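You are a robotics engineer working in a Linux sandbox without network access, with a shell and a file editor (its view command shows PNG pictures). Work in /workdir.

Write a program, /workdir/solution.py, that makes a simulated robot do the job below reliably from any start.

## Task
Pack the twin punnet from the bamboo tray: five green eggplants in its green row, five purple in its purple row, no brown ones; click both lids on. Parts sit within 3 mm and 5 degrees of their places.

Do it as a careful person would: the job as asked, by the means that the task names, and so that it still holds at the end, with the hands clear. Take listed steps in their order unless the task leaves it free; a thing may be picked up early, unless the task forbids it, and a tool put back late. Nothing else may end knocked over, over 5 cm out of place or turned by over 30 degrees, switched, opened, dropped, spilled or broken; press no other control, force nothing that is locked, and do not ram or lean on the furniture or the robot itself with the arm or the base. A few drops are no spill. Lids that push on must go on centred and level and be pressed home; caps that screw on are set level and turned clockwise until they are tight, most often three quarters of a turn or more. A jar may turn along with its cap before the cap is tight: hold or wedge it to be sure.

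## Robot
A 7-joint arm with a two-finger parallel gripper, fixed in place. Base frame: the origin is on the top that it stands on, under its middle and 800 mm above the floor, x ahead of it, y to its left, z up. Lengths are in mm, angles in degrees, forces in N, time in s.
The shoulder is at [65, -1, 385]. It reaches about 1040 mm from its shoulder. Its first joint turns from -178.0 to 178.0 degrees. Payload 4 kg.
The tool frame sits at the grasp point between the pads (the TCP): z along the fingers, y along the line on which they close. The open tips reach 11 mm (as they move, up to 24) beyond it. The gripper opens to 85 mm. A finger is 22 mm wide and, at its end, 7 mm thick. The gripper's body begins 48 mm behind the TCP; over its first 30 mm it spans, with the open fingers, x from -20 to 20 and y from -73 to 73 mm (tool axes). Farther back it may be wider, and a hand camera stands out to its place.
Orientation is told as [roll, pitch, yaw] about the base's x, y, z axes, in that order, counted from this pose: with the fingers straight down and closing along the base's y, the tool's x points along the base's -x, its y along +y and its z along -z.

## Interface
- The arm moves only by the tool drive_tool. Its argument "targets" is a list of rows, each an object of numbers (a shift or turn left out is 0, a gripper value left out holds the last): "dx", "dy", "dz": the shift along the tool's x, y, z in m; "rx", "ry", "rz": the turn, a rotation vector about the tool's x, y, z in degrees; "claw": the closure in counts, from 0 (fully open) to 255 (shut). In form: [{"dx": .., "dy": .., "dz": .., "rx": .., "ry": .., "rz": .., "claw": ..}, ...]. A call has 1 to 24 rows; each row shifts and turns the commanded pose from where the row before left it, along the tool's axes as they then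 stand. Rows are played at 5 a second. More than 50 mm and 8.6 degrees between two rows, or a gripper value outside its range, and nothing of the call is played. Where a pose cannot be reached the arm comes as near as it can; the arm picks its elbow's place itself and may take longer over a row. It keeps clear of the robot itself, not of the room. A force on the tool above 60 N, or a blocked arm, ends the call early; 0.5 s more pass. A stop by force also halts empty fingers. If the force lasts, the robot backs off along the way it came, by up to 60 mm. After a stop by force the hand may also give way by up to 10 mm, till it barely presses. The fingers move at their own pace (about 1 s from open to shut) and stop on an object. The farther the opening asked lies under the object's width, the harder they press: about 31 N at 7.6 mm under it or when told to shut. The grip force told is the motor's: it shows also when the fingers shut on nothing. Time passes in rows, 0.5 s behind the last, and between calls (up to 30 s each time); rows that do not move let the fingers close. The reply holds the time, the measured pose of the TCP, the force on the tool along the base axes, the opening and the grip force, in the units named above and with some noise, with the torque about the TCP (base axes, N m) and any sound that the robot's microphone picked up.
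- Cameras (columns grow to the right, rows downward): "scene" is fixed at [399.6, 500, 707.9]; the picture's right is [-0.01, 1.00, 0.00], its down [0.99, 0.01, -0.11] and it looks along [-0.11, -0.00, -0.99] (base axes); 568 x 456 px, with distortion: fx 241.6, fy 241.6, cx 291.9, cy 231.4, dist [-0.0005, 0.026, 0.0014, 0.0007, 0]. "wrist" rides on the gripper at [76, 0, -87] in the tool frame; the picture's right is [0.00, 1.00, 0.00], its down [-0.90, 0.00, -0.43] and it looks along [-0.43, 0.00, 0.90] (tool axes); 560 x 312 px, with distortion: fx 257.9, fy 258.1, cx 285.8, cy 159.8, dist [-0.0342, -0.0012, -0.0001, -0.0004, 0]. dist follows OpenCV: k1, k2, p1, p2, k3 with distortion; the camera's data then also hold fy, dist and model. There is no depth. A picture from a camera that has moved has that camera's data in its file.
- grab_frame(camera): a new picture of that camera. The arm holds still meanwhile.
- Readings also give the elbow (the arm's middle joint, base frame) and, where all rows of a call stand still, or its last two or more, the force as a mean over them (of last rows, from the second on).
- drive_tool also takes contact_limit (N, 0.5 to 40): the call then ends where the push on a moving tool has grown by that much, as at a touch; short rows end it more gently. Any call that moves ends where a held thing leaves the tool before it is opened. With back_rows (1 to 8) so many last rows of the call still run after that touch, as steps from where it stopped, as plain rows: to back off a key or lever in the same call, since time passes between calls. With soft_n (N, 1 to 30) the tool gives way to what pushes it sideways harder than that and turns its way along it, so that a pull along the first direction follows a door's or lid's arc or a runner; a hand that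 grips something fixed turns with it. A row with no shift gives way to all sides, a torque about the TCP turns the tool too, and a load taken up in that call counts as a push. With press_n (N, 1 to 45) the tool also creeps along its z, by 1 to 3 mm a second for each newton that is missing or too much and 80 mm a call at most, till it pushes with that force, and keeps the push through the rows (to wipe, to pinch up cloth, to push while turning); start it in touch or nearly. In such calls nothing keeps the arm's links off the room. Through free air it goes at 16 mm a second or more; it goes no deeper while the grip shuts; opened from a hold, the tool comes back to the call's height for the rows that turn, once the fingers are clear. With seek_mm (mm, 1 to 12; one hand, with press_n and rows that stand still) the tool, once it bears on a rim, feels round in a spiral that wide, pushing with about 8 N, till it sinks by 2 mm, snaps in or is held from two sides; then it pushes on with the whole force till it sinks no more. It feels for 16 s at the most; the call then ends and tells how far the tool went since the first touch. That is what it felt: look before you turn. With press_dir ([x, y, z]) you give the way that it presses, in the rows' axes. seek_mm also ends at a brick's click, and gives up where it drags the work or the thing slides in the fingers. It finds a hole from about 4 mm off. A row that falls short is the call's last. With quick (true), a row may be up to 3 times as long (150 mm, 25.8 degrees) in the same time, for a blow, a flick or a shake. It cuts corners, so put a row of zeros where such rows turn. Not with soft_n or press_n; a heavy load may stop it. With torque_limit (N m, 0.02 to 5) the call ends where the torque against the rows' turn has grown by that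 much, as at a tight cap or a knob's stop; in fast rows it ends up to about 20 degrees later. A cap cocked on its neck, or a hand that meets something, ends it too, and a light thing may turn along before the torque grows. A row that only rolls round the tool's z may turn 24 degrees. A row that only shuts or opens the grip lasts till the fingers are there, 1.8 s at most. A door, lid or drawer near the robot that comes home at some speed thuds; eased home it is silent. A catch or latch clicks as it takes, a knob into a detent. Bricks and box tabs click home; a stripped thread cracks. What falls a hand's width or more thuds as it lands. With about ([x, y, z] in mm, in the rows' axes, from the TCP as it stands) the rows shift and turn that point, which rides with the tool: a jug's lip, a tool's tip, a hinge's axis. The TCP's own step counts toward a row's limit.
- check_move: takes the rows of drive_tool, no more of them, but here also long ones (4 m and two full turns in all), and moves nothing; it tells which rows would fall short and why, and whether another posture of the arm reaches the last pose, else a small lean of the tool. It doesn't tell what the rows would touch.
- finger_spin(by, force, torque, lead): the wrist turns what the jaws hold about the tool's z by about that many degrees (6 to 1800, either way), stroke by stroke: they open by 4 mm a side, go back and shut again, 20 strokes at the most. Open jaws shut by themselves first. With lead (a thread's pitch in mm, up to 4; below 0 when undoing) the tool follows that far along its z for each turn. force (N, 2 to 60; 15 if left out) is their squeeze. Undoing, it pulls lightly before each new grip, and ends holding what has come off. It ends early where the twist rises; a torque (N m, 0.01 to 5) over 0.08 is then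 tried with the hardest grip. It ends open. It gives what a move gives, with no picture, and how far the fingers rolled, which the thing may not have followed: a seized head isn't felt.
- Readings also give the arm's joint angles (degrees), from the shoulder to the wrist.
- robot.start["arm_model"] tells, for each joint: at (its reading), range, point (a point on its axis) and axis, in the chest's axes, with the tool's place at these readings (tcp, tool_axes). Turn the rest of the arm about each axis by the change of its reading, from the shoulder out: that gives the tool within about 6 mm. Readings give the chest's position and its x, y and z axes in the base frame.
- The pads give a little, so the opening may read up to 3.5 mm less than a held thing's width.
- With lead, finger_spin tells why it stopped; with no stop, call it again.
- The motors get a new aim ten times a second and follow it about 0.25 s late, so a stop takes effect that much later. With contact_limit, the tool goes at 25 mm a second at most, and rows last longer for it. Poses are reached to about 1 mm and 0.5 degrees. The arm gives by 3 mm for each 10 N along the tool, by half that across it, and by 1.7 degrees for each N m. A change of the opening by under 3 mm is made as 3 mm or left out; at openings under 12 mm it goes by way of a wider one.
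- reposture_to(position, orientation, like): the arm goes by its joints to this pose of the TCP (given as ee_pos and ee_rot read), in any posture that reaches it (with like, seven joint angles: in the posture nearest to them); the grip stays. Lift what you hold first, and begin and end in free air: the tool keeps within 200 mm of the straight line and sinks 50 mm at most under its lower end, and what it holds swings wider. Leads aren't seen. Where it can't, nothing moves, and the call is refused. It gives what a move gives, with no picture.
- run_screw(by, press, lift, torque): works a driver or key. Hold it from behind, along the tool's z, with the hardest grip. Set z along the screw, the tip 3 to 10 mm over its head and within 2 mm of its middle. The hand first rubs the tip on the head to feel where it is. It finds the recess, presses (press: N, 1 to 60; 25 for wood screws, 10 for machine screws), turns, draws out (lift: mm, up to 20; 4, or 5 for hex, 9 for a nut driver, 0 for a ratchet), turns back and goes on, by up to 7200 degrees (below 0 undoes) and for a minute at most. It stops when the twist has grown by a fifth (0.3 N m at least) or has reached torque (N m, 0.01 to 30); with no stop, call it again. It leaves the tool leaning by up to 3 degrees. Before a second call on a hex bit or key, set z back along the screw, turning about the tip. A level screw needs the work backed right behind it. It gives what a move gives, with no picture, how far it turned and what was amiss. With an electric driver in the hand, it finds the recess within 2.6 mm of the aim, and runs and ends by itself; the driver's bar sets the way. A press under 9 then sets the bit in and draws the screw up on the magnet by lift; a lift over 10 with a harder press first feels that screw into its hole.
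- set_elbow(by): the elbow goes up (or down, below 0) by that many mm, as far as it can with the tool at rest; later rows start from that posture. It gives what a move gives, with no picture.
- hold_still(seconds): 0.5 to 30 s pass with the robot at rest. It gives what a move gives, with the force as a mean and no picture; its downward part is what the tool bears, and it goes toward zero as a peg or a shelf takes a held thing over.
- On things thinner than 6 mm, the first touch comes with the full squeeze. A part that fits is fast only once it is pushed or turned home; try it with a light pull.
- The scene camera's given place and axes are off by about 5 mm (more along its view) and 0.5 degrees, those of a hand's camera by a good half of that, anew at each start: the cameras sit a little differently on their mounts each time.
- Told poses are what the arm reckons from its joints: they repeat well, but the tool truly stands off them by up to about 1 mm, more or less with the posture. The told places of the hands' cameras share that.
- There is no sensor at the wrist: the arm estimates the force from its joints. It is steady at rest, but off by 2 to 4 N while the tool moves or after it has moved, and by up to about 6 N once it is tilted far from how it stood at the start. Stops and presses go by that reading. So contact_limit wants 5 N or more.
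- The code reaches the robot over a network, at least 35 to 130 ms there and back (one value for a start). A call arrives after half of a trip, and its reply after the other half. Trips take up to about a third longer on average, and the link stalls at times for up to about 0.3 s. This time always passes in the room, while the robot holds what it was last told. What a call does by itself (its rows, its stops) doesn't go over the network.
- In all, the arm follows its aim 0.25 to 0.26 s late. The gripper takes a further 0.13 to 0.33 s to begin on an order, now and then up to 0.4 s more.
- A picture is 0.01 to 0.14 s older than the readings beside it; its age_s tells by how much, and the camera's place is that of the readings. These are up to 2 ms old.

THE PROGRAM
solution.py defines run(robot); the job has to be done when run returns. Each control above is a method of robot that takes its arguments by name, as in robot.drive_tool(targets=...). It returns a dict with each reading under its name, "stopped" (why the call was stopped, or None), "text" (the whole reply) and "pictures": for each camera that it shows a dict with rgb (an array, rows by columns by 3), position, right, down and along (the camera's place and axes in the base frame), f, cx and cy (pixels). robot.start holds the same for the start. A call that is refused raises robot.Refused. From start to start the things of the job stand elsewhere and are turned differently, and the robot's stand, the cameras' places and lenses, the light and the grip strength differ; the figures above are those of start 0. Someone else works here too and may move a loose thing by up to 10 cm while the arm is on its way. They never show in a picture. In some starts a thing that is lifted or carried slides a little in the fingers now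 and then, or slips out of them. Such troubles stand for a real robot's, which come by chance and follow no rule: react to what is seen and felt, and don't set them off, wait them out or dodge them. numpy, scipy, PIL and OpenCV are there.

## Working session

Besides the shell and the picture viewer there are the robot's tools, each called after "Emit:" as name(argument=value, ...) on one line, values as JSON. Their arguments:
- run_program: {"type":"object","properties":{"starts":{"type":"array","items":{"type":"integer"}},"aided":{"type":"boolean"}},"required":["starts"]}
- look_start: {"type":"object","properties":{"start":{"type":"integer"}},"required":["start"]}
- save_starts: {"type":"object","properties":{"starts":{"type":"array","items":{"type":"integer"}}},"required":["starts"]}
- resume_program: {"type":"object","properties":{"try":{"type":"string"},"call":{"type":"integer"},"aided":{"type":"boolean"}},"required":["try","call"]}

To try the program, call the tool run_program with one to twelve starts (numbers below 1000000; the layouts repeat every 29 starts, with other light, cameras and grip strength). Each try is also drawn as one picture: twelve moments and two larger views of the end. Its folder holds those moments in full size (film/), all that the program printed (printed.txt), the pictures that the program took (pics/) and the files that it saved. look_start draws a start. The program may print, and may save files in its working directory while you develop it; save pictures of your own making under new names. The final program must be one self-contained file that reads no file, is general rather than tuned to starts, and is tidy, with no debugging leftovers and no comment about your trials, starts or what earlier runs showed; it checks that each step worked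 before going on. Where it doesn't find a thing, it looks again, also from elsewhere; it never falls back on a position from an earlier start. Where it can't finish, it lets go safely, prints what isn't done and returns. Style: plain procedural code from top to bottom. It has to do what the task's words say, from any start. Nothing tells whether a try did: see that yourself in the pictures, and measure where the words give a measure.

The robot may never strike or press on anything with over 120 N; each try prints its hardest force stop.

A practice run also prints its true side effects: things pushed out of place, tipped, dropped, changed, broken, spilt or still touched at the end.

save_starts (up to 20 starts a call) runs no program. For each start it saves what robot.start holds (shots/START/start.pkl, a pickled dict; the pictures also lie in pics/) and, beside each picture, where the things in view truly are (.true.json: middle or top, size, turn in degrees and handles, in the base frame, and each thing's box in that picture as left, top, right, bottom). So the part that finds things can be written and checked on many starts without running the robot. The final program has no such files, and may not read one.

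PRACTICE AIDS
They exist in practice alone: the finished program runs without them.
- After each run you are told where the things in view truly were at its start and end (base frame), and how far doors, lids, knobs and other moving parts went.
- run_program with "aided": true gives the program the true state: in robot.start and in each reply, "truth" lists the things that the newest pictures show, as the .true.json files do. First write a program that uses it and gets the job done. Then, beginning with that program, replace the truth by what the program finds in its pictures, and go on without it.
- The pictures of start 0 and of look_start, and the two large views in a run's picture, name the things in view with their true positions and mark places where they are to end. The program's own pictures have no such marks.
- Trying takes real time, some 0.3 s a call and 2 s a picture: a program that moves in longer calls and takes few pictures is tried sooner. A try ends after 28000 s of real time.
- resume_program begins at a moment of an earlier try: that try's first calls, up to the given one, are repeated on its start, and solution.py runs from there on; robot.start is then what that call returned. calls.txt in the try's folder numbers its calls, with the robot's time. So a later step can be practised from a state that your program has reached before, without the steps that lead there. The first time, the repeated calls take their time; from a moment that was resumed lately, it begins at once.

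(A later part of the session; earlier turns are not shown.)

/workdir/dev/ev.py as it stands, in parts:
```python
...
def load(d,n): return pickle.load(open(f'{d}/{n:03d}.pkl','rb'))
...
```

Emit:
run_program(starts=[188,198,182,209,197,120,147,160], aided=true)

```text
start 188: the program ran to its end; ended at 659 s after 521 calls; force stops 0; side effects: none; picture: runs/044_start188/film.png
truly, at the start (base frame, mm): trimmed eggplant middle [776.0, 120.0, 24.0], turned -36.0 degrees; trimmed eggplant middle [721.0, 123.0, 24.0], turned 103.0 degrees; trimmed eggplant middle [664.0, 124.0, 24.0], turned -71.0 degrees; trimmed eggplant middle [720.0, 64.0, 24.0], turned -2.0 degrees; trimmed eggplant middle [662.0, 67.0, 24.0], turned -10.0 degrees; trimmed eggplant middle [774.0, -2.0, 24.0], turned -151.0 degrees; trimmed eggplant middle [717.0, 4.0, 24.0], turned -98.0 degrees; trimmed eggplant middle [655.0, 5.0, 24.0], turned 76.0 degrees; trimmed eggplant middle [712.0, -52.0, 24.0], turned 149.0 degrees; trimmed eggplant middle [655.0, -50.0, 24.0], turned 175.0 degrees; punnet lid middle [365.0, 95.0, 21.0], turned -180.0 degrees; punnet lid middle [250.0, 31.0, 21.0], turned 180.0 degrees; scale bowl middle [370.0, -460.0, 212.0], turned 180.0 degrees; twin punnet middle [503.0, 67.0, 18.0], turned 180.0 degrees; red carrier bag middle [665.0, -378.0, 22.0]; dial scale middle [370.0, -460.0, 83.0], turned 180.0 degrees
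truly, at the end (base frame, mm): trimmed eggplant middle [535.0, 151.0, 31.0], turned 44.0 degrees; trimmed eggplant middle [473.0, 109.0, 31.0], turned 103.0 degrees; trimmed eggplant middle [539.0, 24.0, 31.0], turned -71.0 degrees; trimmed eggplant middle [474.0, 68.0, 31.0], turned -1.0 degrees; trimmed eggplant middle [535.0, -18.0, 31.0], turned -11.0 degrees; trimmed eggplant middle [472.0, 152.0, 31.0], turned -151.0 degrees; trimmed eggplant middle [535.0, 109.0, 31.0], turned -98.0 degrees; trimmed eggplant middle [473.0, -18.0, 31.0], turned 76.0 degrees; trimmed eggplant middle [536.0, 67.0, 31.0], turned 149.0 degrees; trimmed eggplant middle [473.0, 25.0, 31.0], turned 174.0 degrees; punnet lid middle [535.0, 67.0, 39.0], turned 0.0 degrees; punnet lid middle [473.0, 67.0, 39.0], turned 180.0 degrees; twin punnet middle [504.0, 67.0, 18.0], turned 180.0 degrees; bamboo tray middle [716.0, 33.0, 8.0], turned 177.0 degrees; spoiled eggplant middle [777.0, 60.0, 24.0], turned 97.0 degrees; spoiled eggplant middle [770.0, -57.0, 24.0], turned 126.0 degrees

start 198: the program ran to its end; ended at 640 s after 499 calls; force stops 0; side effects: none; picture: runs/044_start198/film.png
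truly, at the start (base frame, mm): trimmed eggplant middle [488.0, 565.0, 24.0], turned 17.0 degrees; trimmed eggplant middle [453.0, 523.0, 24.0], turned 157.0 degrees; trimmed eggplant middle [418.0, 478.0, 24.0], turned -17.0 degrees; trimmed eggplant middle [500.0, 487.0, 24.0], turned 52.0 degrees; trimmed eggplant middle [463.0, 442.0, 24.0], turned 44.0 degrees; trimmed eggplant middle [585.0, 492.0, 24.0], turned -98.0 degrees; trimmed eggplant middle [546.0, 449.0, 24.0], turned -44.0 degrees; trimmed eggplant middle [509.0, 400.0, 24.0], turned 129.0 degrees; trimmed eggplant middle [589.0, 412.0, 24.0], turned -158.0 degrees; trimmed eggplant middle [553.0, 368.0, 24.0], turned -132.0 degrees; punnet lid middle [294.0, 231.0, 21.0], turned -132.0 degrees; punnet lid middle [217.0, 172.0, 21.0], turned -131.0 degrees; twin punnet middle [379.0, 332.0, 18.0], turned -135.0 degrees
truly, at the end (base frame, mm): trimmed eggplant middle [342.0, 415.0, 31.0], turned 17.0 degrees; trimmed eggplant middle [358.0, 313.0, 31.0], turned 157.0 degrees; trimmed eggplant middle [461.0, 295.0, 31.0], turned -18.0 degrees; trimmed eggplant middle [329.0, 341.0, 31.0], turned 52.0 degrees; trimmed eggplant middle [432.0, 326.0, 31.0], turned 44.0 degrees; trimmed eggplant middle [298.0, 370.0, 31.0], turned -6.0 degrees; trimmed eggplant middle [402.0, 356.0, 31.0], turned -44.0 degrees; trimmed eggplant middle [419.0, 252.0, 31.0], turned 129.0 degrees; trimmed eggplant middle [373.0, 385.0, 31.0], turned -158.0 degrees; trimmed eggplant middle [387.0, 280.0, 31.0], turned -131.0 degrees; punnet lid middle [401.0, 355.0, 39.0], turned -135.0 degrees; punnet lid middle [357.0, 311.0, 39.0], turned -135.0 degrees; twin punnet middle [379.0, 333.0, 18.0], turned -135.0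 degrees; bamboo tray middle [522.0, 466.0, 8.0], turned -129.0 degrees; spoiled eggplant middle [537.0, 531.0, 24.0], turned 150.0 degrees; spoiled eggplant middle [627.0, 456.0, 24.0], turned 179.0 degrees

start 182: the program ran to its end; ended at 826 s after 694 calls; force stops 0; side effects: none; picture: runs/044_start182/film.png
truly, at the start (base frame, mm): trimmed eggplant middle [810.0, 99.0, 24.0], turned -40.0 degrees; trimmed eggplant middle [756.0, 106.0, 24.0], turned 100.0 degrees; trimmed eggplant middle [699.0, 110.0, 24.0], turned -74.0 degrees; trimmed eggplant middle [751.0, 47.0, 24.0], turned -5.0 degrees; trimmed eggplant middle [693.0, 53.0, 24.0], turned -14.0 degrees; trimmed eggplant middle [801.0, -22.0, 24.0], turned -155.0 degrees; trimmed eggplant middle [744.0, -13.0, 24.0], turned -101.0 degrees; trimmed eggplant middle [683.0, -8.0, 24.0], turned 72.0 degrees; trimmed eggplant middle [736.0, -69.0, 24.0], turned 145.0 degrees; trimmed eggplant middle [680.0, -63.0, 24.0], turned 171.0 degrees; punnet lid middle [434.0, 15.0, 21.0], turned 179.0 degrees; punnet lid middle [303.0, 42.0, 21.0], turned 154.0 degrees; twin punnet middle [553.0, 17.0, 18.0], turned -180.0 degrees; bamboo tray middle [745.0, 16.0, 8.0], turned 174.0 degrees; spoiled eggplant middle [808.0, 39.0, 24.0], turned 93.0 degrees; spoiled eggplant middle [793.0, -77.0, 24.0], turned 122.0 degrees
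truly, at the end (base frame, mm): trimmed eggplant middle [584.0, 100.0, 31.0], turned 39.0 degrees; trimmed eggplant middle [523.0, 59.0, 31.0], turned 100.0 degrees; trimmed eggplant middle [585.0, -26.0, 31.0], turned -74.0 degrees; trimmed eggplant middle [524.0, 16.0, 31.0], turned -5.0 degrees; trimmed eggplant middle [585.0, -69.0, 31.0], turned -14.0 degrees; trimmed eggplant middle [523.0, 102.0, 31.0], turned -64.0 degrees; trimmed eggplant middle [584.0, 59.0, 31.0], turned -104.0 degrees; trimmed eggplant middle [523.0, -27.0, 31.0], turned 72.0 degrees; trimmed eggplant middle [584.0, 17.0, 31.0], turned 147.0 degrees; trimmed eggplant middle [523.0, -69.0, 31.0], turned 172.0 degrees; punnet lid middle [585.0, 17.0, 39.0], turned 180.0 degrees; punnet lid middle [523.0, 17.0, 39.0], turned 0.0 degrees; twin punnet middle [554.0, 17.0, 18.0], turned -180.0 degrees; bamboo tray middle [745.0, 16.0, 8.0], turned 174.0 degrees; spoiled eggplant middle [808.0, 39.0, 24.0], turned 93.0 degrees; spoiled eggplant middle [793.0, -77.0, 24.0], turned 122.0 degrees
truly, parts that move: scale needle turns from -60 (shut) to 410 (open) degrees: -0 at the start, -0 to -0 on the way, -0 at the end; dial scale cradle slides from -2 (shut) to 16 (open) mm: -0 at the start, -0 to -0 on the way, -0 at the end

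start 209: the program ran to its end; ended at 478 s after 410 calls; force stops 0; side effects: none; picture: runs/044_start209/film.png
truly, at the start (base frame, mm): trimmed eggplant middle [503.0, 592.0, 24.0], turned 7.0 degrees; trimmed eggplant middle [461.0, 556.0, 24.0], turned 147.0 degrees; trimmed eggplant middle [418.0, 518.0, 24.0], turned -27.0 degrees; trimmed eggplant middle [500.0, 512.0, 24.0], turned 42.0 degrees; trimmed eggplant middle [456.0, 474.0, 24.0], turned 34.0 degrees; trimmed eggplant middle [585.0, 503.0, 24.0], turned -108.0 degrees; trimmed eggplant middle [540.0, 467.0, 24.0], turned -54.0 degrees; trimmed eggplant middle [494.0, 425.0, 24.0], turned 119.0 degrees; trimmed eggplant middle [575.0, 423.0, 24.0], turned -168.0 degrees; trimmed eggplant middle [533.0, 385.0, 24.0], turned -142.0 degrees; punnet lid middle [293.0, 235.0, 21.0], turned -134.0 degrees; punnet lid middle [245.0, 107.0, 21.0], turned -139.0 degrees; twin punnet middle [379.0, 332.0, 18.0], turned -135.0 degrees; bamboo tray middle [519.0, 488.0, 8.0], turned -139.0 degrees; spoiled eggplant middle [545.0, 549.0, 24.0], turned 140.0 degrees; spoiled eggplant middle [620.0, 459.0, 24.0], turned 169.0 degrees
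truly, at the end (base frame, mm): trimmed eggplant middle [341.0, 415.0, 31.0], turned 89.0 degrees; trimmed eggplant middle [328.0, 340.0, 31.0], turned 146.0 degrees; trimmed eggplant middle [430.0, 324.0, 31.0], turned -28.0 degrees; trimmed eggplant middle [357.0, 315.0, 31.0], turned 41.0 degrees; trimmed eggplant middle [462.0, 295.0, 31.0], turned 33.0 degrees; trimmed eggplant middle [297.0, 370.0, 31.0], turned -16.0 degrees; trimmed eggplant middle [372.0, 385.0, 31.0], turned -56.0 degrees; trimmed eggplant middle [387.0, 280.0, 31.0], turned 119.0 degrees; trimmed eggplant middle [401.0, 356.0, 31.0], turned -167.0 degrees; trimmed eggplant middle [417.0, 252.0, 31.0], turned -142.0 degrees; punnet lid middle [402.0, 355.0, 39.0], turned -135.0 degrees; punnet lid middle [358.0, 311.0, 39.0], turned -135.0 degrees; twin punnet middle [380.0, 333.0, 18.0], turned -135.0 degrees; bamboo tray middle [519.0, 488.0, 8.0], turned -139.0 degrees; spoiled eggplant middle [620.0, 459.0, 24.0], turned 169.0 degrees; spoiled eggplant middle [545.0, 549.0, 24.0], turned 140.0 degrees

start 197: the program ran to its end; ended at 585 s after 467 calls; force stops 0; side effects: none; picture: runs/044_start197/film.png
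truly, at the start (base frame, mm): trimmed eggplant middle [778.0, 104.0, 24.0], turned -35.0 degrees; trimmed eggplant middle [722.0, 106.0, 24.0], turned 105.0 degrees; trimmed eggplant middle [665.0, 106.0, 24.0], turned -70.0 degrees; trimmed eggplant middle [722.0, 47.0, 24.0], turned -1.0 degrees; trimmed eggplant middle [664.0, 48.0, 24.0], turned -9.0 degrees; trimmed eggplant middle [778.0, -18.0, 24.0], turned -150.0 degrees; trimmed eggplant middle [721.0, -13.0, 24.0], turned -97.0 degrees; trimmed eggplant middle [659.0, -13.0, 24.0], turned 77.0 degrees; trimmed eggplant middle [717.0, -69.0, 24.0], turned 150.0 degrees; trimmed eggplant middle [660.0, -68.0, 24.0], turned 176.0 degrees; punnet lid middle [376.0, 41.0, 21.0], turned 176.0 degrees; punnet lid middle [247.0, 58.0, 21.0], turned -178.0 degrees
truly, at the end (base frame, mm): trimmed eggplant middle [536.0, 152.0, 31.0], turned 47.0 degrees; trimmed eggplant middle [473.0, 68.0, 31.0], turned 105.0 degrees; trimmed eggplant middle [535.0, 24.0, 31.0], turned -70.0 degrees; trimmed eggplant middle [474.0, 109.0, 31.0], turned -1.0 degrees; trimmed eggplant middle [536.0, -18.0, 31.0], turned -9.0 degrees; trimmed eggplant middle [473.0, 152.0, 31.0], turned -59.0 degrees; trimmed eggplant middle [535.0, 110.0, 31.0], turned -97.0 degrees; trimmed eggplant middle [473.0, -18.0, 31.0], turned 77.0 degrees; trimmed eggplant middle [535.0, 68.0, 31.0], turned 150.0 degrees; trimmed eggplant middle [473.0, 26.0, 31.0], turned 176.0 degrees; punnet lid middle [535.0, 67.0, 39.0], turned 0.0 degrees; punnet lid middle [473.0, 67.0, 39.0], turned 180.0 degrees; twin punnet middle [504.0, 67.0, 18.0], turned -180.0 degrees; bamboo tray middle [719.0, 16.0, 8.0], turned 179.0 degrees; spoiled eggplant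 middle [780.0, 44.0, 24.0], turned 98.0 degrees; spoiled eggplant middle [775.0, -73.0, 24.0], turned 127.0 degrees
truly, parts that move: dial scale cradle slides from -2 (shut) to 16 (open) mm: -0 at the start, -0 to -0 on the way, -0 at the end

start 120: the program ran to its end; ended at 706 s after 580 calls; force stops 0; side effects: none; picture: runs/044_start120/film.png
truly, at the start (base frame, mm): trimmed eggplant middle [504.0, 547.0, 24.0], turned 10.0 degrees; trimmed eggplant middle [464.0, 510.0, 24.0], turned 150.0 degrees; trimmed eggplant middle [424.0, 469.0, 24.0], turned -25.0 degrees; trimmed eggplant middle [506.0, 468.0, 24.0], turned 44.0 degrees; trimmed eggplant middle [464.0, 428.0, 24.0], turned 36.0 degrees; trimmed eggplant middle [591.0, 462.0, 24.0], turned -105.0 degrees; trimmed eggplant middle [547.0, 424.0, 24.0], turned -52.0 degrees; trimmed eggplant middle [503.0, 381.0, 24.0], turned 122.0 degrees; trimmed eggplant middle [584.0, 382.0, 24.0], turned -165.0 degrees; trimmed eggplant middle [544.0, 343.0, 24.0], turned -139.0 degrees; punnet lid middle [273.0, 255.0, 21.0], turned -131.0 degrees; punnet lid middle [219.0, 152.0, 21.0], turned -133.0 degrees
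truly, at the end (base frame, mm): trimmed eggplant middle [341.0, 414.0, 31.0], turned 10.0 degrees; trimmed eggplant middle [358.0, 311.0, 31.0], turned 149.0 degrees; trimmed eggplant middle [431.0, 325.0, 31.0], turned -25.0 degrees; trimmed eggplant middle [328.0, 341.0, 31.0], turned 44.0 degrees; trimmed eggplant middle [461.0, 295.0, 31.0], turned 36.0 degrees; trimmed eggplant middle [297.0, 372.0, 31.0], turned -106.0 degrees; trimmed eggplant middle [370.0, 384.0, 31.0], turned -53.0 degrees; trimmed eggplant middle [417.0, 251.0, 31.0], turned 121.0 degrees; trimmed eggplant middle [401.0, 355.0, 31.0], turned -161.0 degrees; trimmed eggplant middle [387.0, 281.0, 31.0], turned -139.0 degrees; punnet lid middle [401.0, 355.0, 39.0], turned -135.0 degrees; punnet lid middle [357.0, 311.0, 39.0], turned 45.0 degrees; twin punnet middle [379.0, 333.0, 18.0], turned -135.0 degrees; bamboo tray middle [526.0, 444.0, 8.0], turned -136.0 degrees; spoiled eggplant middle [549.0, 507.0, 24.0], turned 143.0 degrees; spoiled eggplant middle [627.0, 420.0, 24.0], turned 172.0 degrees
truly, parts that move: dial scale cradle slides from -2 (shut) to 16 (open) mm: -0 at the start, -0 to -0 on the way, -0 at the end

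start 147: the program ran to its end; ended at 948 s after 621 calls; force stops 0; side effects: none; picture: runs/044_start147/film.png
truly, at the start (base frame, mm): trimmed eggplant middle [767.0, 55.0, 24.0], turned -39.0 degrees; trimmed eggplant middle [712.0, 61.0, 24.0], turned 101.0 degrees; trimmed eggplant middle [655.0, 64.0, 24.0], turned -74.0 degrees; trimmed eggplant middle [708.0, 2.0, 24.0], turned -5.0 degrees; trimmed eggplant middle [650.0, 7.0, 24.0], turned -13.0 degrees; trimmed eggplant middle [760.0, -66.0, 24.0], turned -154.0 degrees; trimmed eggplant middle [703.0, -58.0, 24.0], turned -101.0 degrees; trimmed eggplant middle [641.0, -54.0, 24.0], turned 73.0 degrees; trimmed eggplant middle [695.0, -114.0, 24.0], turned 146.0 degrees; trimmed eggplant middle [639.0, -109.0, 24.0], turned 172.0 degrees; punnet lid middle [372.0, -58.0, 21.0], turned 180.0 degrees; punnet lid middle [273.0, -47.0, 21.0], turned 174.0 degrees; twin punnet middle [503.0, -33.0, 18.0], turned 180.0 degrees; bamboo tray middle [703.0, -29.0, 8.0], turned 175.0 degrees; spoiled eggplant middle [766.0, -5.0, 24.0], turned 94.0 degrees
truly, at the end (base frame, mm): trimmed eggplant middle [534.0, 51.0, 31.0], turned -39.0 degrees; trimmed eggplant middle [472.0, 10.0, 31.0], turned 101.0 degrees; trimmed eggplant middle [534.0, -75.0, 31.0], turned -73.0 degrees; trimmed eggplant middle [473.0, -33.0, 31.0], turned -5.0 degrees; trimmed eggplant middle [534.0, -119.0, 31.0], turned -13.0 degrees; trimmed eggplant middle [472.0, 53.0, 31.0], turned -154.0 degrees; trimmed eggplant middle [534.0, 9.0, 31.0], turned -101.0 degrees; trimmed eggplant middle [472.0, -76.0, 31.0], turned 73.0 degrees; trimmed eggplant middle [534.0, -33.0, 31.0], turned 146.0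 degrees; trimmed eggplant middle [473.0, -118.0, 31.0], turned 173.0 degrees; punnet lid middle [535.0, -33.0, 40.0], turned -180.0 degrees; punnet lid middle [252.0, -44.0, 21.0], turned 178.0 degrees; twin punnet middle [503.0, -33.0, 18.0], turned 180.0 degrees; bamboo tray middle [703.0, -29.0, 8.0], turned 175.0 degrees; spoiled eggplant middle [766.0, -5.0, 24.0], turned 94.0 degrees; spoiled eggplant middle [753.0, -121.0, 24.0], turned 123.0 degrees
truly, parts that move: dial scale cradle slides from -2 (shut) to 16 (open) mm: -0 at the start, -0 to -0 on the way, -0 at the end
Stopped: a lid could not be put on
Not done: the green row's lid is not clicked on.
Not done: the purple row's lid is not clicked on.

start 160: the program ran to its end; ended at 600 s after 487 calls; force stops 0; side effects: none; picture: runs/044_start160/film.png
truly, at the start (base frame, mm): trimmed eggplant middle [527.0, 545.0, 24.0], turned 11.0 degrees; trimmed eggplant middle [487.0, 506.0, 24.0], turned 151.0 degrees; trimmed eggplant middle [448.0, 465.0, 24.0], turned -23.0 degrees; trimmed eggplant middle [530.0, 465.0, 24.0], turned 46.0 degrees; trimmed eggplant middle [489.0, 424.0, 24.0], turned 38.0 degrees; trimmed eggplant middle [616.0, 462.0, 24.0], turned -103.0 degrees; trimmed eggplant middle [573.0, 423.0, 24.0], turned -50.0 degrees; trimmed eggplant middle [530.0, 378.0, 24.0], turned 124.0 degrees; trimmed eggplant middle [611.0, 382.0, 24.0], turned -164.0 degrees; trimmed eggplant middle [571.0, 341.0, 24.0], turned -137.0 degrees; punnet lid middle [296.0, 227.0, 21.0], turned -137.0 degrees; punnet lid middle [213.0, 180.0, 21.0], turned -135.0 degrees; twin punnet middle [379.0, 332.0, 18.0], turned -135.0 degrees
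truly, at the end (base frame, mm): trimmed eggplant middle [341.0, 416.0, 31.0], turned 98.0 degrees; trimmed eggplant middle [357.0, 312.0, 31.0], turned 151.0 degrees; trimmed eggplant middle [460.0, 295.0, 31.0], turned -23.0 degrees; trimmed eggplant middle [327.0, 343.0, 31.0], turned 46.0 degrees; trimmed eggplant middle [432.0, 325.0, 31.0], turned 38.0 degrees; trimmed eggplant middle [297.0, 371.0, 31.0], turned -9.0 degrees; trimmed eggplant middle [371.0, 385.0, 31.0], turned -51.0 degrees; trimmed eggplant middle [417.0, 251.0, 31.0], turned 123.0 degrees; trimmed eggplant middle [401.0, 356.0, 31.0], turned -164.0 degrees; trimmed eggplant middle [386.0, 282.0, 31.0], turned -137.0 degrees; punnet lid middle [401.0, 355.0, 39.0], turned -135.0 degrees; punnet lid middle [357.0, 311.0, 39.0], turned -135.0 degrees; twin punnet middle [379.0, 333.0, 18.0], turned -135.0 degrees; bamboo tray middle [551.0, 442.0, 8.0], turned -135.0 degrees; spoiled eggplant middle [572.0, 505.0, 24.0], turned 144.0 degrees; spoiled eggplant middle [653.0, 421.0, 24.0], turned 173.0 degrees
truly, parts that move: scale needle turns from -60 (shut) to 410 (open) degrees: -0 at the start, -0 to -0 on the way, -0 at the end
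```

```bash
cd /workdir; for s in 147; do echo "=== $s"; awk '/== lid/{f=1} f' runs/044_start$s/log.txt | grep -v "^  move.*None J" | cut -c1-170 | head -130; done
```

```text
=== 147
== lid 1 [372.3 -57.6  41. ] (-90, 0, 0)
  pic 71 call 246 [('lid', [372.0, -58.0, 21.0], 180.0, 0)]
lid rough [ 0.2 -0.4  0.1] [ 0.3 -0.  -0.1]
lid seen [ 0.2 -0.4  0. ] [ 0.   0.  -0.1]
  sink 51.00 [372.1 -58.   50.9] 68.40 [-0.2  0.2  0.3] 0 
lid gripped [372.  -58.1  51.3] [47.9, 47.9, 47.9] 4.00
  pic 72 call 253 [('lid', [372.0, -58.0, 21.0], 180.0, 0)]
!! injected lid 1 7
  pic 73 call 256 []
!! lid lost
  pic 74 call 260 []
lid on row None
  pic 75 call 262 
stickers [[-232.0, -14.0, 41.0]]
  pic 76 call 264 
stickers [[-232.0, -13.0, 41.0]]
  pic 77 call 266 
stickers [[-232.0, -14.0, 41.0]]
tipped 0.69 [337.3 -52.4  41. ] 0
== tipped [337.3 -52.4  41. ] [1. 0. 0.]
  pic 78 call 272 []
  sink 45.14 [336.5 -65.8  49.8] 68.40 [-0.1  1.7  1.2] 0 stopped in row 12: the force on the tool changed by as much 
  pic 79 call 277 
stickers [[-234.0, -14.0, 41.0]]
  pic 80 call 279 
stickers [[-234.0, -14.0, 41.0]]
  pic 81 call 281 
stickers [[-234.0, -14.0, 41.0]]
tipped 0.73 [335.3 -52.4  41. ] 0
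== tipped [335.3 -52.4  41. ] [1. 0. 0.]
  pic 82 call 287 []
  sink 45.14 [335.4 -66.7  49.7] 68.40 [0.  0.7 1.9] 0 stopped in row 12: the force on the tool changed by as much 
  pic 83 call 292 
stickers [[-235.0, -14.0, 41.0]]
swing [503.8 -32.2 230.1] [ -9  30  -6 101   4  48   1]
  pic 84 call 297 
stickers [[-235.0, -14.0, 41.0]]
  pic 85 call 299 
stickers [[-235.0, -14.0, 41.0]]
tipped 0.73 [337.3 -52.4  41. ] 0
== tipped [337.3 -52.4  41. ] [1. 0. 0.]
  pic 86 call 305 []
  sink 45.14 [336.6 -66.9  44.3] 55.10 [0.7 1.  0.1] 0 
lid gripped [336.7 -67.1  44.8] [47.9, 47.9, 47.9] 3.70
  sink 123.64 [337.7 -28.2 125. ] 47.90 [ 0.  -0.9  4.6] 0 
swivelled True 47.90 3.80
  pic 87 call 315 []
  pic 88 call 323 
standing [ 0.8 -0.2  0.1]
lid gripped [337.6 -76.9 125.5] [47.5, 47.5, 47.5] 4.20
  sink 43.14 [338.  -38.3  44.9] 47.50 [0.3 0.5 5.7] 0 
swivelled True 47.50 4.80
  pic 89 call 333 [('lid', [338.0, -52.0, 21.0], 0.0, 0)]
  pic 90 call 340 
stickers [[-241.0, -13.0, 41.0], [-165.0, -19.0, 41.0]]
== recheck
swing [503.6 -32.3 229.8] [ -7  30  -3 102   2  48  93]
  pic 91 call 345 []
egg 0.78 [0.  0.3] 2.46 0.92
  pic 92 call 347 [('ant', [472.0, -118.0, 31.0], 172.0, 3)]
egg 0.57 [0.2 1.1] 2.92 0.94
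  pic 93 call 349 [('ant', [472.0, -76.0, 31.0], 73.0, 3)]
egg 0.68 [ 1.4 -0.3] 4.95 0.94
  pic 94 call 351 [('ant', [473.0, -33.0, 31.0], -5.0, 3)]
egg 0.71 [-0.2  0.1] 2.62 0.94
  pic 95 call 353 [('ant', [472.0, 10.0, 31.0], 101.0, 3)]
egg 0.78 [-0.2  0.9] 2.04 0.93
row -1 []
  pic 96 call 355 []
egg 0.88 [ 0.5 -0.5] 4.34 0.94
  pic 97 call 357 [('ant', [534.0, -119.0, 31.0], -13.0, 3)]
egg 0.93 [0.1 0.3] 3.51 0.92
  pic 98 call 359 [('ant', [534.0, -75.0, 31.0], -73.0, 3)]
egg 0.93 [ 0.1 -0.5] 2.47 0.82
  pic 99 call 361 [('ant', [534.0, -33.0, 31.0], 146.0, 3)]
egg 0.97 [ 0.2 -1.2] 2.89 0.79
  pic 100 call 363 [('ant', [534.0, 9.0, 31.0], -101.0, 3)]
egg 1.00 [0.2 0.2] 3.76 0.83
row 1 []
  pic 101 call 365 [('ant', [534.0, -33.0, 31.0], 146.0, 3)]
lid on row None
  pic 102 call 367 
stickers [[-241.0, -13.0, 41.0], [-165.0, -19.0, 41.0]]
== lid 1 [338.2 -51.5  41. ] (-90, 0, 0)
  pic 103 call 370 [('lid', [338.0, -52.0, 21.0], 0.0, 0)]
lid rough [ 0.  -0.4 -0.2] [-0.3 -0.   0.1]
lid seen [ 0.  -0.3  0. ] [0.  0.  0.1]
  sink 51.00 [338.3 -52.   50.6] 55.10 [ 0.  -0.3  0.1] 0 
lid gripped [338.2 -52.1  51.4] [47.9, 47.9, 47.9] 3.70
  pic 104 call 377 [('lid', [338.0, -52.0, 21.0], 0.0, 0)]
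!! injected lid 2 8
  pic 105 call 380 [('ant', [534.0, -33.0, 31.0], 146.0, 3)]
!! lid lost
  pic 106 call 384 [('ant', [534.0, -33.0, 31.0], 146.0, 3)]
lid on row None
  pic 107 call 386 
stickers [[-241.0, -13.0, 41.0]]
  pic 108 call 388 
stickers [[-241.0, -12.0, 41.0]]
  pic 109 call 390 
stickers [[-241.0, -13.0, 41.0]]
tipped 0.70 [325.3 -38.4  41. ] 0
== tipped [325.3 -38.4  41. ] [1. 0. 0.]
  pic 110 call 396 [('lid', [326.0, -39.0, 21.0], -180.0, 180)]
  sink 45.14 [325.7 -53.3  52.5] 55.10 [ 0.5 -0.1  1.2] 0 stopped in row 12: the force on the tool changed by as much 
  pic 111 call 401 
stickers [[-241.0, -13.0, 41.0]]
  pic 112 call 403 
stickers [[-241.0, -12.0, 41.0]]
  pic 113 call 405 
stickers [[-241.0, -13.0, 41.0]]
tipped 0.74 [325.3 -38.4  41. ] 0
== tipped [325.3 -38.4  41. ] [1. 0. 0.]
  pic 114 call 411 [('lid', [326.0, -39.0, 21.0], -180.0, 180)]
  sink 45.14 [325.8 -52.5  57.3] 68.40 [1.  0.4 0.9] 0 stopped in row 11: the force on the tool changed by as much 
  pic 115 call 416 
stickers [[-242.0, -13.0, 41.0]]
  pic 116 call 418 
stickers [[-242.0, -12.0, 41.0]]
  pic 117 call 420 
stickers [[-242.0, -13.0, 41.0]]
tipped 0.69 [325.3 -38.4  41. ] 0
== tipped [325.3 -38.4  41. ] [1. 0. 0.]
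  pic 118 call 426 [('lid', [326.0, -39.0, 21.0], -180.0, 180)]
  sink 45.14 [325.7 -52.4  57.6] 68.40 [1.5 0.2 0. ] 0 stopped in row 11: the force on the tool changed by as much 
  pic 119 call 431 
stickers [[-242.0, -12.0, 41.0]]
  pic 120 call 433 
stickers [[-242.0, -12.0, 41.0]]
  pic 121 call 435 
```

```bash
cd /workdir && awk '/== lid/{f=1} f' runs/044_start188/log.txt | grep -E "^(==|!!|stickers|tipped|standing|swivelled|nudged|lid |egg|row|  ##)" | cut -c1-120 | uniq | head -80; python3 - <<'E'
import pickle,glob
last=None
for f in sorted(glob.glob('runs/044_start188/*.pkl')):
    d=pickle.load(open(f,'rb'))
    T=d['truth']; 
    if T is None: continue
    T=T['things'] if isinstance(T,dict) else T
    p=[(t['centre'],t['yaw'],t['tilt']) for t in T if 'eggplant' in t['name'] and abs(t['centre'][0]-536)<8 and abs(t['centre'][1]-24)<8]
    if p and p!=last: print(f[-7:],p); last=p
E
```

```text
== lid 1 [364.9  95.7  41. ] (-90, 0, 0)
lid rough [-0.6 -0.4  0.7] [ 0.2  0.1 -0.1]
lid seen [-0.6 -0.8  0. ] [ 0.   0.  -0.1]
lid gripped [363.3  94.5  52.5] [52.8, 51.5, 57.0, 48.3, 48.3, 48.3] 3.70
!! injected lid 0 7
!! lid lost
lid on row None
stickers [[-270.0, -37.0, 41.0]]
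stickers [[-269.0, -37.0, 41.0]]
tipped 0.71 [302.8  95.1  41. ] 2
== tipped [302.8  95.1  41. ] [1. 0. 0.]
lid gripped [303.6  81.   44.2] [50.9, 51.2, 51.8, 48.3, 48.3, 48.3] 3.20
swivelled True 48.30 3.20
standing [-0.3 -0.2 -1.9]
lid gripped [303.   72.3 126.7] [49.9, 50.9, 47.4, 47.4, 47.4] 4.90
swivelled True 44.20 20.80
stickers [[-201.0, 27.0, 41.0], [-269.0, -37.0, 41.0]]
== recheck
egg 0.81 [ 0.4 -1.1] 4.95 0.92
egg 0.68 [ 0.7 -0.1] 3.23 0.95
egg 0.65 [2.  0.4] 6.15 0.94
egg 0.65 [1.7 0.6] 5.99 0.93
egg 0.90 [ 0.4 -0.5] 3.35 0.95
egg 0.88 [-0.2  0.2] 3.02 0.93
row -1 []
egg 0.85 [ 0.8 -0.2] 3.91 0.94
egg 0.88 [ 1.2 -0.2] 3.25 0.92
egg 0.94 [ 1.3 -0.2] 2.86 0.84
egg 0.92 [ 1.1 -0.3] 3.38 0.80
egg 0.96 [0.3 0.1] 3.54 0.88
row 1 []
lid on row None
stickers [[-201.0, 27.0, 41.0], [-270.0, -37.0, 41.0]]
== lid 1 [301.5  94.   41. ] (-90, 0, 0)
lid rough [ 0.2 -0.4  0.6] [ 0.1  0.1 -0.2]
lid seen [ 0.2 -0.7  0. ] [ 0.   0.  -0.1]
lid gripped [301.9  93.4  51.5] [51.5, 50.9, 50.9, 47.4, 47.4, 47.4] 5.30
!! injected lid 1 9
!! lid lost
lid on row None
stickers [[-121.0, 17.0, 41.0], [-269.0, -38.0, 41.0]]
== recheck
egg 0.79 [ 0.3 -0.9] 4.62 0.91
egg 0.74 [ 0.6 -0.3] 2.88 0.95
egg 0.71 [1.6 0.6] 6.18 0.94
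egg 0.78 [ 0.4 -0.4] 3.27 0.95
egg 0.79 [-0.3  0.2] 3.13 0.94
row -1 []
egg 0.83 [ 0.8 -0.2] 3.96 0.95
egg 0.89 [ 1.2 -0.2] 3.37 0.92
egg 0.92 [ 1.3 -0.3] 2.83 0.86
egg 0.93 [ 1.2 -0.6] 3.53 0.81
egg 0.97 [0.3 0.1] 3.47 0.89
row 1 []
lid on row None
stickers [[-122.0, 17.0, 41.0], [-270.0, -37.0, 41.0]]
== lid 1 [381.   84.1  41. ] (-90, 0, 0)
lid rough [ 0.1 -0.4  0.4] [-0.1  0.  -0.2]
lid seen [ 0.1 -0.6  0. ] [ 0.   0.  -0.2]
lid gripped [381.6  83.1  51.4] [47.7, 47.7, 47.7] 4.50
lid held 50 [-0.  -0.3 49.5] [-0.   0.1  0. ] 47.70 4.30
lid held 22 [ 0.3 -0.6 23.4] [-0.1  0.1 -0.1] 52.80 23.30
lid held 22 [-0.6 -0.2 21.1] [-0.1  0.1 -0.1] 52.80 23.70
lid on row [-0.1 -0.5  1.4] [ 0.  0. -0.]
  ## heard: snap
lid on row [-0.1 -0.5  0.3] [0. 0. 0.]
lid on row None
stickers [[-269.0, -38.0, 41.0]]
== lid -1 [233.2  29.9  41. ] (-90, 35, 0)
lid rough [ 0.5 -0.3  0.7] [ 0.1  2.6 -0.1]
lid seen [ 0.5 -0.3 -0. ] [0. 0. 0.]
lid gripped [234.5  18.1  48.9] [50.6, 50.6, 49.9, 57.0, 50.9, 50.9, 47.4, 47.4, 47.4] 4.90
lid on row None
stickers [[-106.0, -27.0, 41.0]]
== lid -1 [396.5  40.   41. ] (-90, 0, 0)
lid rough [ 0.  -0.1  0.5] [ 0.5  0.1 -0.1]
lid seen [ 0.  -0.4  0. ] [ 0.   0.  -0.1]
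lid gripped [396.   39.6  51.9] [47.7, 47.7, 47.7] 4.40
lid held 50 [ 0.1  0.1 50.1] [-0.   0.1  0. ] 47.70 4.60
lid held 22 [-0.1 -0.5 22.9] [-0.   0.2 -0. ] 52.80 23.80
031.pkl [([534.0, 23.0, 41.0], -71.0, 3)]
032.pkl [([535.0, 24.0, 31.0], -70.0, 3)]
142.pkl [([539.0, 24.0, 31.0], -71.0, 12)]
```

```bash
cd /workdir && awk '/== lid/{f=1} f' runs/044_start209/log.txt | grep -v "^  move.*None J" | cut -c1-170 | head -120
```

```text
== lid 1 [293.3 234.7  41. ] (-90, 0, 0)
  pic 80 call 285 [('lid', [293.0, 235.0, 21.0], -134.0, 0)]
lid rough [ 0.7 -0.1  0.1] [ 0.2  0.  -0. ]
lid seen [ 0.8 -0.2  0. ] [ 0.  0. -0.]
  sink 51.00 [294.1 234.8  50.8] 68.10 [-1.   0.1  2.1] 0 
lid gripped [293.8 234.4  51.6] [48.0, 48.0, 48.0] 3.20
  pic 81 call 292 [('lid', [293.0, 235.0, 21.0], -134.0, 0)]
!! injected lid 0 7
  pic 82 call 295 [('ant', [401.0, 356.0, 31.0], -167.0, 3)]
!! lid lost
  pic 83 call 299 [('ant', [401.0, 356.0, 31.0], -167.0, 3)]
lid on row None
  pic 84 call 301 
stickers [[-120.0, -11.0, 41.0], [-254.0, -65.0, 41.0]]
== recheck
  pic 85 call 303 []
egg 0.71 [0.7 0.2] 2.17 0.93
  pic 86 call 305 [('ant', [417.0, 252.0, 31.0], -142.0, 3)]
egg 0.60 [-0.2 -1.2] 5.65 0.96
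  pic 87 call 307 [('ant', [387.0, 280.0, 31.0], 119.0, 3)]
egg 0.67 [ 1.2 -0.9] 8.09 0.94
  pic 88 call 310 [('ant', [387.0, 280.0, 31.0], 119.0, 3)]
egg 0.65 [ 1.  -0.8] 7.43 0.93
  pic 89 call 312 [('ant', [357.0, 312.0, 31.0], 42.0, 3)]
egg 0.72 [ 0.2 -1.3] 3.79 0.95
  pic 90 call 314 [('ant', [328.0, 340.0, 31.0], 146.0, 3)]
egg 0.65 [-0.6 -0.1] 4.49 0.94
row -1 []
  pic 91 call 316 []
egg 0.92 [ 0.8 -0.9] 5.09 0.94
  pic 92 call 318 [('ant', [462.0, 294.0, 31.0], 33.0, 3)]
egg 0.82 [-0.9 -0.4] 2.79 0.93
  pic 93 call 320 [('ant', [430.0, 324.0, 31.0], -28.0, 3)]
egg 0.88 [1.5 0.1] 2.51 0.84
  pic 94 call 322 [('ant', [401.0, 356.0, 31.0], -167.0, 3)]
egg 0.92 [ 1.3 -1.5] 2.83 0.80
  pic 95 call 324 [('ant', [372.0, 385.0, 31.0], -56.0, 3)]
egg 0.94 [0.7 0.2] 3.43 0.88
row 1 []
  pic 96 call 326 [('ant', [401.0, 356.0, 31.0], -167.0, 3)]
lid on row None
  pic 97 call 328 
stickers [[-120.0, -11.0, 41.0], [-255.0, -65.0, 41.0]]
== lid 1 [301.8 239.5  41. ] (-90, 0, 0)
  pic 98 call 332 [('lid', [302.0, 239.0, 21.0], -132.0, 0)]
lid rough [ 1.  -0.5 -0.4] [-0.5  0.1 -0. ]
lid seen [ 0.9 -0.4  0. ] [0. 0. 0.]
  sink 51.00 [302.6 238.9  50.6] 68.40 [-0.3  0.5  2.1] 0 
lid gripped [303.2 239.2  51.5] [48.0, 48.0, 48.0] 4.50
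  pic 99 call 339 [('lid', [302.0, 240.0, 21.0], -132.0, 0)]
  pic 100 call 342 [('ant', [401.0, 356.0, 31.0], -167.0, 3), ('lid', [400.0, 356.0, 88.0], -135.0, 0)]
lid held 50 [ 0.4  0.4 49.7] [ 0.  -0.2  0.1] 48.00 4.20
  pic 101 call 344 [('ant', [401.0, 356.0, 31.0], -167.0, 3), ('lid', [401.0, 355.0, 61.0], -135.0, 0)]
lid held 22 [ 0.5 -0.1 22.6] [-0.1 -0.1  0. ] 52.80 18.80
  sink 75.00 [401.3 354.   75.1] 52.80 [-0.1 -1.5  0.9] 0 
  pic 102 call 346 [('ant', [401.0, 356.0, 31.0], -167.0, 3), ('lid', [401.0, 355.0, 45.0], -135.0, 0)]
  sink 75.10 [401.4 354.3  75.5] 52.80 [ 0.  -1.3  1. ] 0 
  pic 103 call 351 [('ant', [401.0, 356.0, 31.0], -167.0, 3), ('lid', [402.0, 354.0, 40.0], -135.0, 0)]
lid on row [ 0.7 -1.2  1.2] [ 0.   0.  -0.1]
  ## heard: snap
  sink 67.70 [401.4 355.   83.3] 20.40 [-0.5  0.4  3. ] 1 stopped in row 11: the force on the tool changed by as much 
  pic 104 call 356 [('ant', [401.0, 356.0, 31.0], -167.0, 3), ('lid', [402.0, 355.0, 39.0], -135.0, 0)]
lid on row [ 1.1 -1.2 -0.1] [ 0.  0. -0.]
  pic 105 call 358 [('ant', [357.0, 312.0, 31.0], 42.0, 3)]
lid on row None
  pic 106 call 360 
stickers [[-255.0, -65.0, 41.0]]
== lid -1 [244.8 106.5  41. ] (-90, 20, 0)
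  pic 107 call 363 [('lid', [245.0, 107.0, 21.0], -139.0, 0)]
lid rough [ 0.9  0.2 -1.2] [-20.7  -1.7  -0.2]
  pic 108 call 365 []
lid seen [0.8 0.2 0.1] [ 0.1 -0.5 -0.2]
  sink 49.90 [250.3 101.3  49.6] 68.10 [-1.5  1.5  0.1] 1 
lid gripped [250.8 101.   49.8] [51.6, 48.0, 48.0, 48.0] 3.50
  pic 109 call 373 [('lid', [245.0, 108.0, 21.0], -139.0, 0)]
  sink 49.79 [330.8 231.1  49.9] 48.00 [-1.1  0.4  1.4] 1 
  pic 110 call 381 [('ant', [357.0, 312.0, 31.0], 42.0, 3)]
lid on row None
  pic 111 call 383 
stickers [[-105.0, -29.0, 41.0]]
== lid -1 [325.  237.3  41. ] (-90, 0, 0)
  pic 112 call 386 [('lid', [325.0, 237.0, 21.0], -135.0, 0)]
lid rough [ 0.8 -0.6  0.2] [ 0.1 -0.   0.1]
lid seen [ 0.9 -0.7  0. ] [0.  0.  0.1]
  sink 51.00 [325.7 236.3  50.6] 68.40 [0.1 0.2 2.4] 1 
lid gripped [325.2 236.1  51.3] [48.0, 48.0, 48.0] 4.00
  pic 113 call 393 [('lid', [325.0, 237.0, 21.0], -135.0, 0)]
!! injected lid 1 4
  pic 114 call 396 [('ant', [357.0, 315.0, 31.0], 41.0, 12), ('lid', [358.0, 311.0, 40.0], -135.0, 0)]
!! lid lost
  pic 115 call 400 [('ant', [357.0, 315.0, 31.0], 41.0, 12), ('lid', [358.0, 311.0, 40.0], -135.0, 0)]
lid on row [ 1.1 -0.9  0.9] [ 0.   0.  -0.1]
  pic 116 call 402 [('ant', [357.0, 315.0, 31.0], 41.0, 12), ('lid', [358.0, 311.0, 40.0], -135.0, 0)]
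lid on row [ 1.1 -1.   0.9] [ 0.   0.  -0.1]
  ## heard: snap
  sink 67.70 [357.8 310.5  83.2] 20.40 [-0.6 -0.4  4.8] 2 stopped in row 10: the force on the tool changed by as much 
  pic 117 call 408 [('ant', [357.0, 315.0, 31.0], 41.0, 12), ('lid', [358.0, 311.0, 39.0], -135.0, 0)]
lid on row [ 1.1 -1.2 -0.2] [ 0.   0.  -0.1]
  pic 118 call 410 
```

```bash
cd /workdir && awk '/== lid 1 .381/{f=1} f' runs/044_start188/log.txt | cut -c1-170 | head -40; cat dev/trace.py; cat dev/m038.py | head -40
```

```text
== lid 1 [381.   84.1  41. ] (-90, 0, 0)
  move [381.   84.1 161. ] [ 0.6  0.5 -0.1] [ 0.2 -0.1  0.1] 67.80 [-1.3 -1.9 -0.5] None J [  8  29  -9 126  10  26  66]
  move [381.   84.1  96. ] [-0.4  0.1 -0.6] [ 0.2 -0.1  0.1] 67.80 [-0.7 -0.5  0.1] None J [ 11  39  -4 128  13  13  64]
  pic 122 call 434 [('lid', [381.0, 84.0, 21.0], 1.0, 0)]
lid rough [ 0.1 -0.4  0.4] [-0.1  0.  -0.2]
lid seen [ 0.1 -0.6  0. ] [ 0.   0.  -0.2]
  move [381.2  83.5  76. ] [-0.3 -0.2  0.1] [ 0.2 -0.1 -0.1] 67.80 [ 0.6 -0.6  0.2] None J [ 12  42  -3 128  13  10  63]
  sink 51.00 [381.5  83.2  50.5] 67.80 [ 0.  -1.3  0.9] 0 
lid gripped [381.6  83.1  51.4] [47.7, 47.7, 47.7] 4.50
  pic 123 call 441 [('lid', [382.0, 84.0, 21.0], 1.0, 0)]
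  move [381.1  83.4 122. ] [ 0.2 -0.  -0.1] [ 0.1 -0.1 -0.1] 47.70 [-0.4 -0.6 -1.1] None J [ 10  35  -5 128  10  18  67]
  move [533.8  66.4 119.4] [-0.   0.1 -0.8] [0.1 0.  0. ] 47.70 [-0.8 -0.4 -0.2] None J [ 2 45 -8 99 10 37 73]
  pic 124 call 444 [('ant', [535.0, 67.0, 31.0], 149.0, 3), ('lid', [534.0, 67.0, 88.0], 0.0, 0)]
lid held 50 [-0.  -0.3 49.5] [-0.   0.1  0. ] 47.70 4.30
  move [533.8  66.4  91.4] [ 0.3 -0.6 -0.1] [ 0.1 -0.1  0. ] 52.80 [-1.2  0.1 -0.2] None J [  3  48  -8 100  11  33  73]
  pic 125 call 446 [('ant', [535.0, 67.0, 31.0], 149.0, 3), ('lid', [534.0, 67.0, 62.0], 0.0, 0)]
lid held 22 [ 0.3 -0.6 23.4] [-0.1  0.1 -0.1] 52.80 23.30
  move [533.8  66.4  89.9] [-0.7 -0.3 -1. ] [ 0.1 -0.1  0.1] 52.80 [-0.7  1.1  1.7] None J [  3  49  -8 100  11  33  73]
  pic 126 call 448 [('ant', [535.0, 67.0, 31.0], 149.0, 3), ('lid', [533.0, 67.0, 59.0], 0.0, 0)]
lid held 22 [-0.6 -0.2 21.1] [-0.1  0.1 -0.1] 52.80 23.70
  sink 75.00 [533.7  65.9  74.7] 52.80 [-0.3 -0.1  1.7] 0 
  pic 127 call 450 [('ant', [535.0, 67.0, 31.0], 149.0, 3), ('lid', [534.0, 67.0, 45.0], 0.0, 0)]
  sink 74.70 [533.9  65.9  74.9] 52.80 [-0.4 -0.2  1.7] 0 
  move [533.6  66.3 125. ] [0.7 0.3 0.5] [-0.  -0.1  0.1] 55.00 [0.7 0.8 0. ] None J [ 3 44 -8 99  9 37 74]
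  move [533.8  66.8 134. ] [-0.1 -0.3  0.1] [-0.2  0.2 -0.1] 68.50 [-0.4 -0.2 -0.3] None J [  2  43  -8 100   9  38  74]
  pic 128 call 455 [('ant', [535.0, 67.0, 31.0], 149.0, 3), ('lid', [534.0, 67.0, 40.0], 0.0, 0)]
lid on row [-0.1 -0.5  1.4] [ 0.  0. -0.]
  move [533.8  66.8  91.7] [-0.1  0.1  0.3] [-0.  -0.2 -0.1] 20.80 [0.6 0.5 0.1] None J [  4  48  -7 100  10  32  73]
  ## heard: snap
  sink 67.70 [534.2  67.1  82.5] 19.50 [-1.3 -1.2  2.3] 1 stopped in row 13: the force on the tool changed by as much 
  move [533.8  66.8 100. ] [ 0.  -0.  -0.4] [-0.2 -0.  -0. ] 19.80 [-1.7  1.5 -0.4] None J [  3  47  -8 100  10  33  73]
  move [533.8  66.8 134. ] [-0.3 -0.1 -0.4] [-0.1  0.  -0.2] 68.50 [-0.7 -0.3 -0.8] None J [ 2 44 -9 99 10 38 74]
  pic 129 call 460 [('ant', [535.0, 67.0, 31.0], 149.0, 3), ('lid', [534.0, 67.0, 39.0], 0.0, 0)]
lid on row [-0.1 -0.5  0.3] [0. 0. 0.]
  move [471.8  66.9 134. ] [-0.1  0.2 -0.5] [-0.2  0.  -0.2] 68.50 [-0.7 -1.  -0.2] None J [  3  39  -8 112  11  30  71]
  pic 130 call 462 [('ant', [474.0, 68.0, 31.0], -1.0, 3)]
lid on row None
  move [332.6 -14.9 266.4] [ 0.1 -0.3 -0.2] [-0.   0.1  0. ] 85.10 [ 3.4 -1.3  1.3] None J [-58  19 -36 125 -16  50 123]
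  pic 131 call 464 
stickers [[-269.0, -38.0, 41.0]]
"""Per-run trace from the final build's pictures: which cell was looked into and what was measured."""
import sys,glob,json,ast
sys.path.insert(0,'/workdir/dev')
from final_037 import *
np.set_printoptions(suppress=True,precision=1,linewidth=200)
def pic(f):
    j=json.load(open(f[:-4]+'.json')); j['rgb']=cv2.imread(f)[...,::-1].copy(); return j
def trace(d,rough):
    F=sorted(glob.glob(d+'/pics/*_wrist.png'))[1:]
    V=[make_view(pic(f),fingers_open=True) for f in F[:8]]
    P,mount,sup=fit_frame(V,np.array(rough,float))
    arm=SimpleNamespace(punnet=P); out=[]
    for f in F[8:]:
        v=make_view(pic(f),mount); ax=across_rows(arm); tag=None
        rel=relative(P,v.place)
        if abs(v.place[2]-188)<6:
            for c in (1,-1):
                for i in range(5):
                    cell=cell_middle(arm,c,i)
                    exp=at_height(cell-60*ax[:,0],102)+ax@CAMERA_PLACE
                    if apart(exp,v.place)<6:
                        ray,share=outline_egg(v,cell,7); m=on_level(v.place,ray,30); st,match=egg_axis(v,m,c); fs=frame_shift(v,P)
                        o=np.linalg.norm(m-cell-fs); t=tilt_of(st)
                        tag=('G' if c>0 else 'P')+str(i)+('' if share>.35 and o<2 and t<8 and match>.66 else f'!{f[-13:-10]}(s{share:.2f},o{o:.1f},t{t:.0f},m{match:.2f})')
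        out.append(tag or ('.' if rel[0]>70 and v.place[2]<230 else 'L' if v.place[2]<300 else 'S'))
    return ' '.join(out)
if __name__=='__main__':
    src=open(f'/workdir/dev/m{sys.argv[1]}.py').read(); D=ast.literal_eval(src[src.index('D=')+2:src.index('}')+1])
    from multiprocessing import Pool
    with Pool(4) as p: R=p.starmap(trace,[(f'/workdir/runs/{sys.argv[1]}_start{s}',(D[s][0][0],D[s][0][1],D[s][0][2]+180)) for s in D])
    for s,r in zip(D,R): print(s,r)
import numpy as np
D={
197:((504,67,180),[(536,151),(473,66),(535,25),(473,109),(535,-18),(473,152),(535,110),(473,-18),(536,67),(471,25)],[(535,67),(473,67)]),
198:((379,333,-135),[(341,414),(359,312),(461,295),(326,342),(432,326),(297,370),(402,355),(418,252),(371,386),(388,282)],[(401,355),(357,311)]),
201:((379,333,-135),[(341,415),(358,312),(431,325),(326,342),(462,296),(297,372),(371,387),(418,251),(401,356),(386,282)],[(401,355),(357,311)]),
202:((379,333,-135),[(342,414),(358,312),(462,294),(328,341),(433,325),(298,369),(402,354),(419,251),(372,384),(387,282)],[(401,355),(358,311)]),
203:((379,333,-135),[(341,417),(357,311),(461,294),(327,341),(430,325),(296,370),(399,355),(417,251),(371,385),(386,279)],[(401,355),(357,311)]),
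204:((379,332,-135),[(340,414),(356,311),(461,294),(326,340),(431,325),(295,370),(370,384),(417,251),(400,355),(386,280)],[(400,354),(357,310)]),
205:((504,-33,180),[(535,50),(472,8),(534,-76),(473,-34),(535,-120),(472,52),(534,8),(472,-76),(535,-34),(472,-119)],[(535,-33),(473,-33)]),
206:((415,368,-135),[(377,450),(394,347),(498,330),(364,377),(467,360),(333,405),(438,390),(453,286),(407,420),(423,316)],[(437,390),(393,346)]),
207:((380,333,-135),[(341,414),(357,311),(432,325),(328,342),(462,295),(298,370),(372,385),(418,251),(402,356),(387,281)],[(402,355),(358,311)]),
208:((379,333,-135),[(342,414),(329,342),(432,324),(358,311),(462,294),(297,372),(373,385),(388,282),(401,355),(418,251)],[(401,355),(357,311)]),
209:((379,333,-135),[(342,416),(327,341),(432,324),(358,311),(462,294),(297,370),(372,385),(389,281),(402,356),(416,252)],[(401,355),(357,311)]),
}
for s,(p,e,l) in D.items():
    a=np.radians(p[2]+180); R=np.array([[np.cos(a),-np.sin(a)],[np.sin(a),np.cos(a)]])
    c=np.array(p[:2],float)
    q=(np.array(e)-c)@R
    side=np.array([1,-1]*5)
    k=np.round(q[:,1]/42.5)
    d=np.c_[q[:,0]-31*side,q[:,1]-42.5*k]
    ok=sorted(k[::2])==[-2,-1,0,1,2]==sorted(k[1::2])
    ql=(np.array(l)-c)@R-[[31,0],[-31,0]]
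    print(s,ok,np.round(np.linalg.norm(d,axis=1),1), 'max',np.linalg.norm(d,axis=1).max().round(1),'lids',np.linalg.norm(ql,axis=1).round(1))
```

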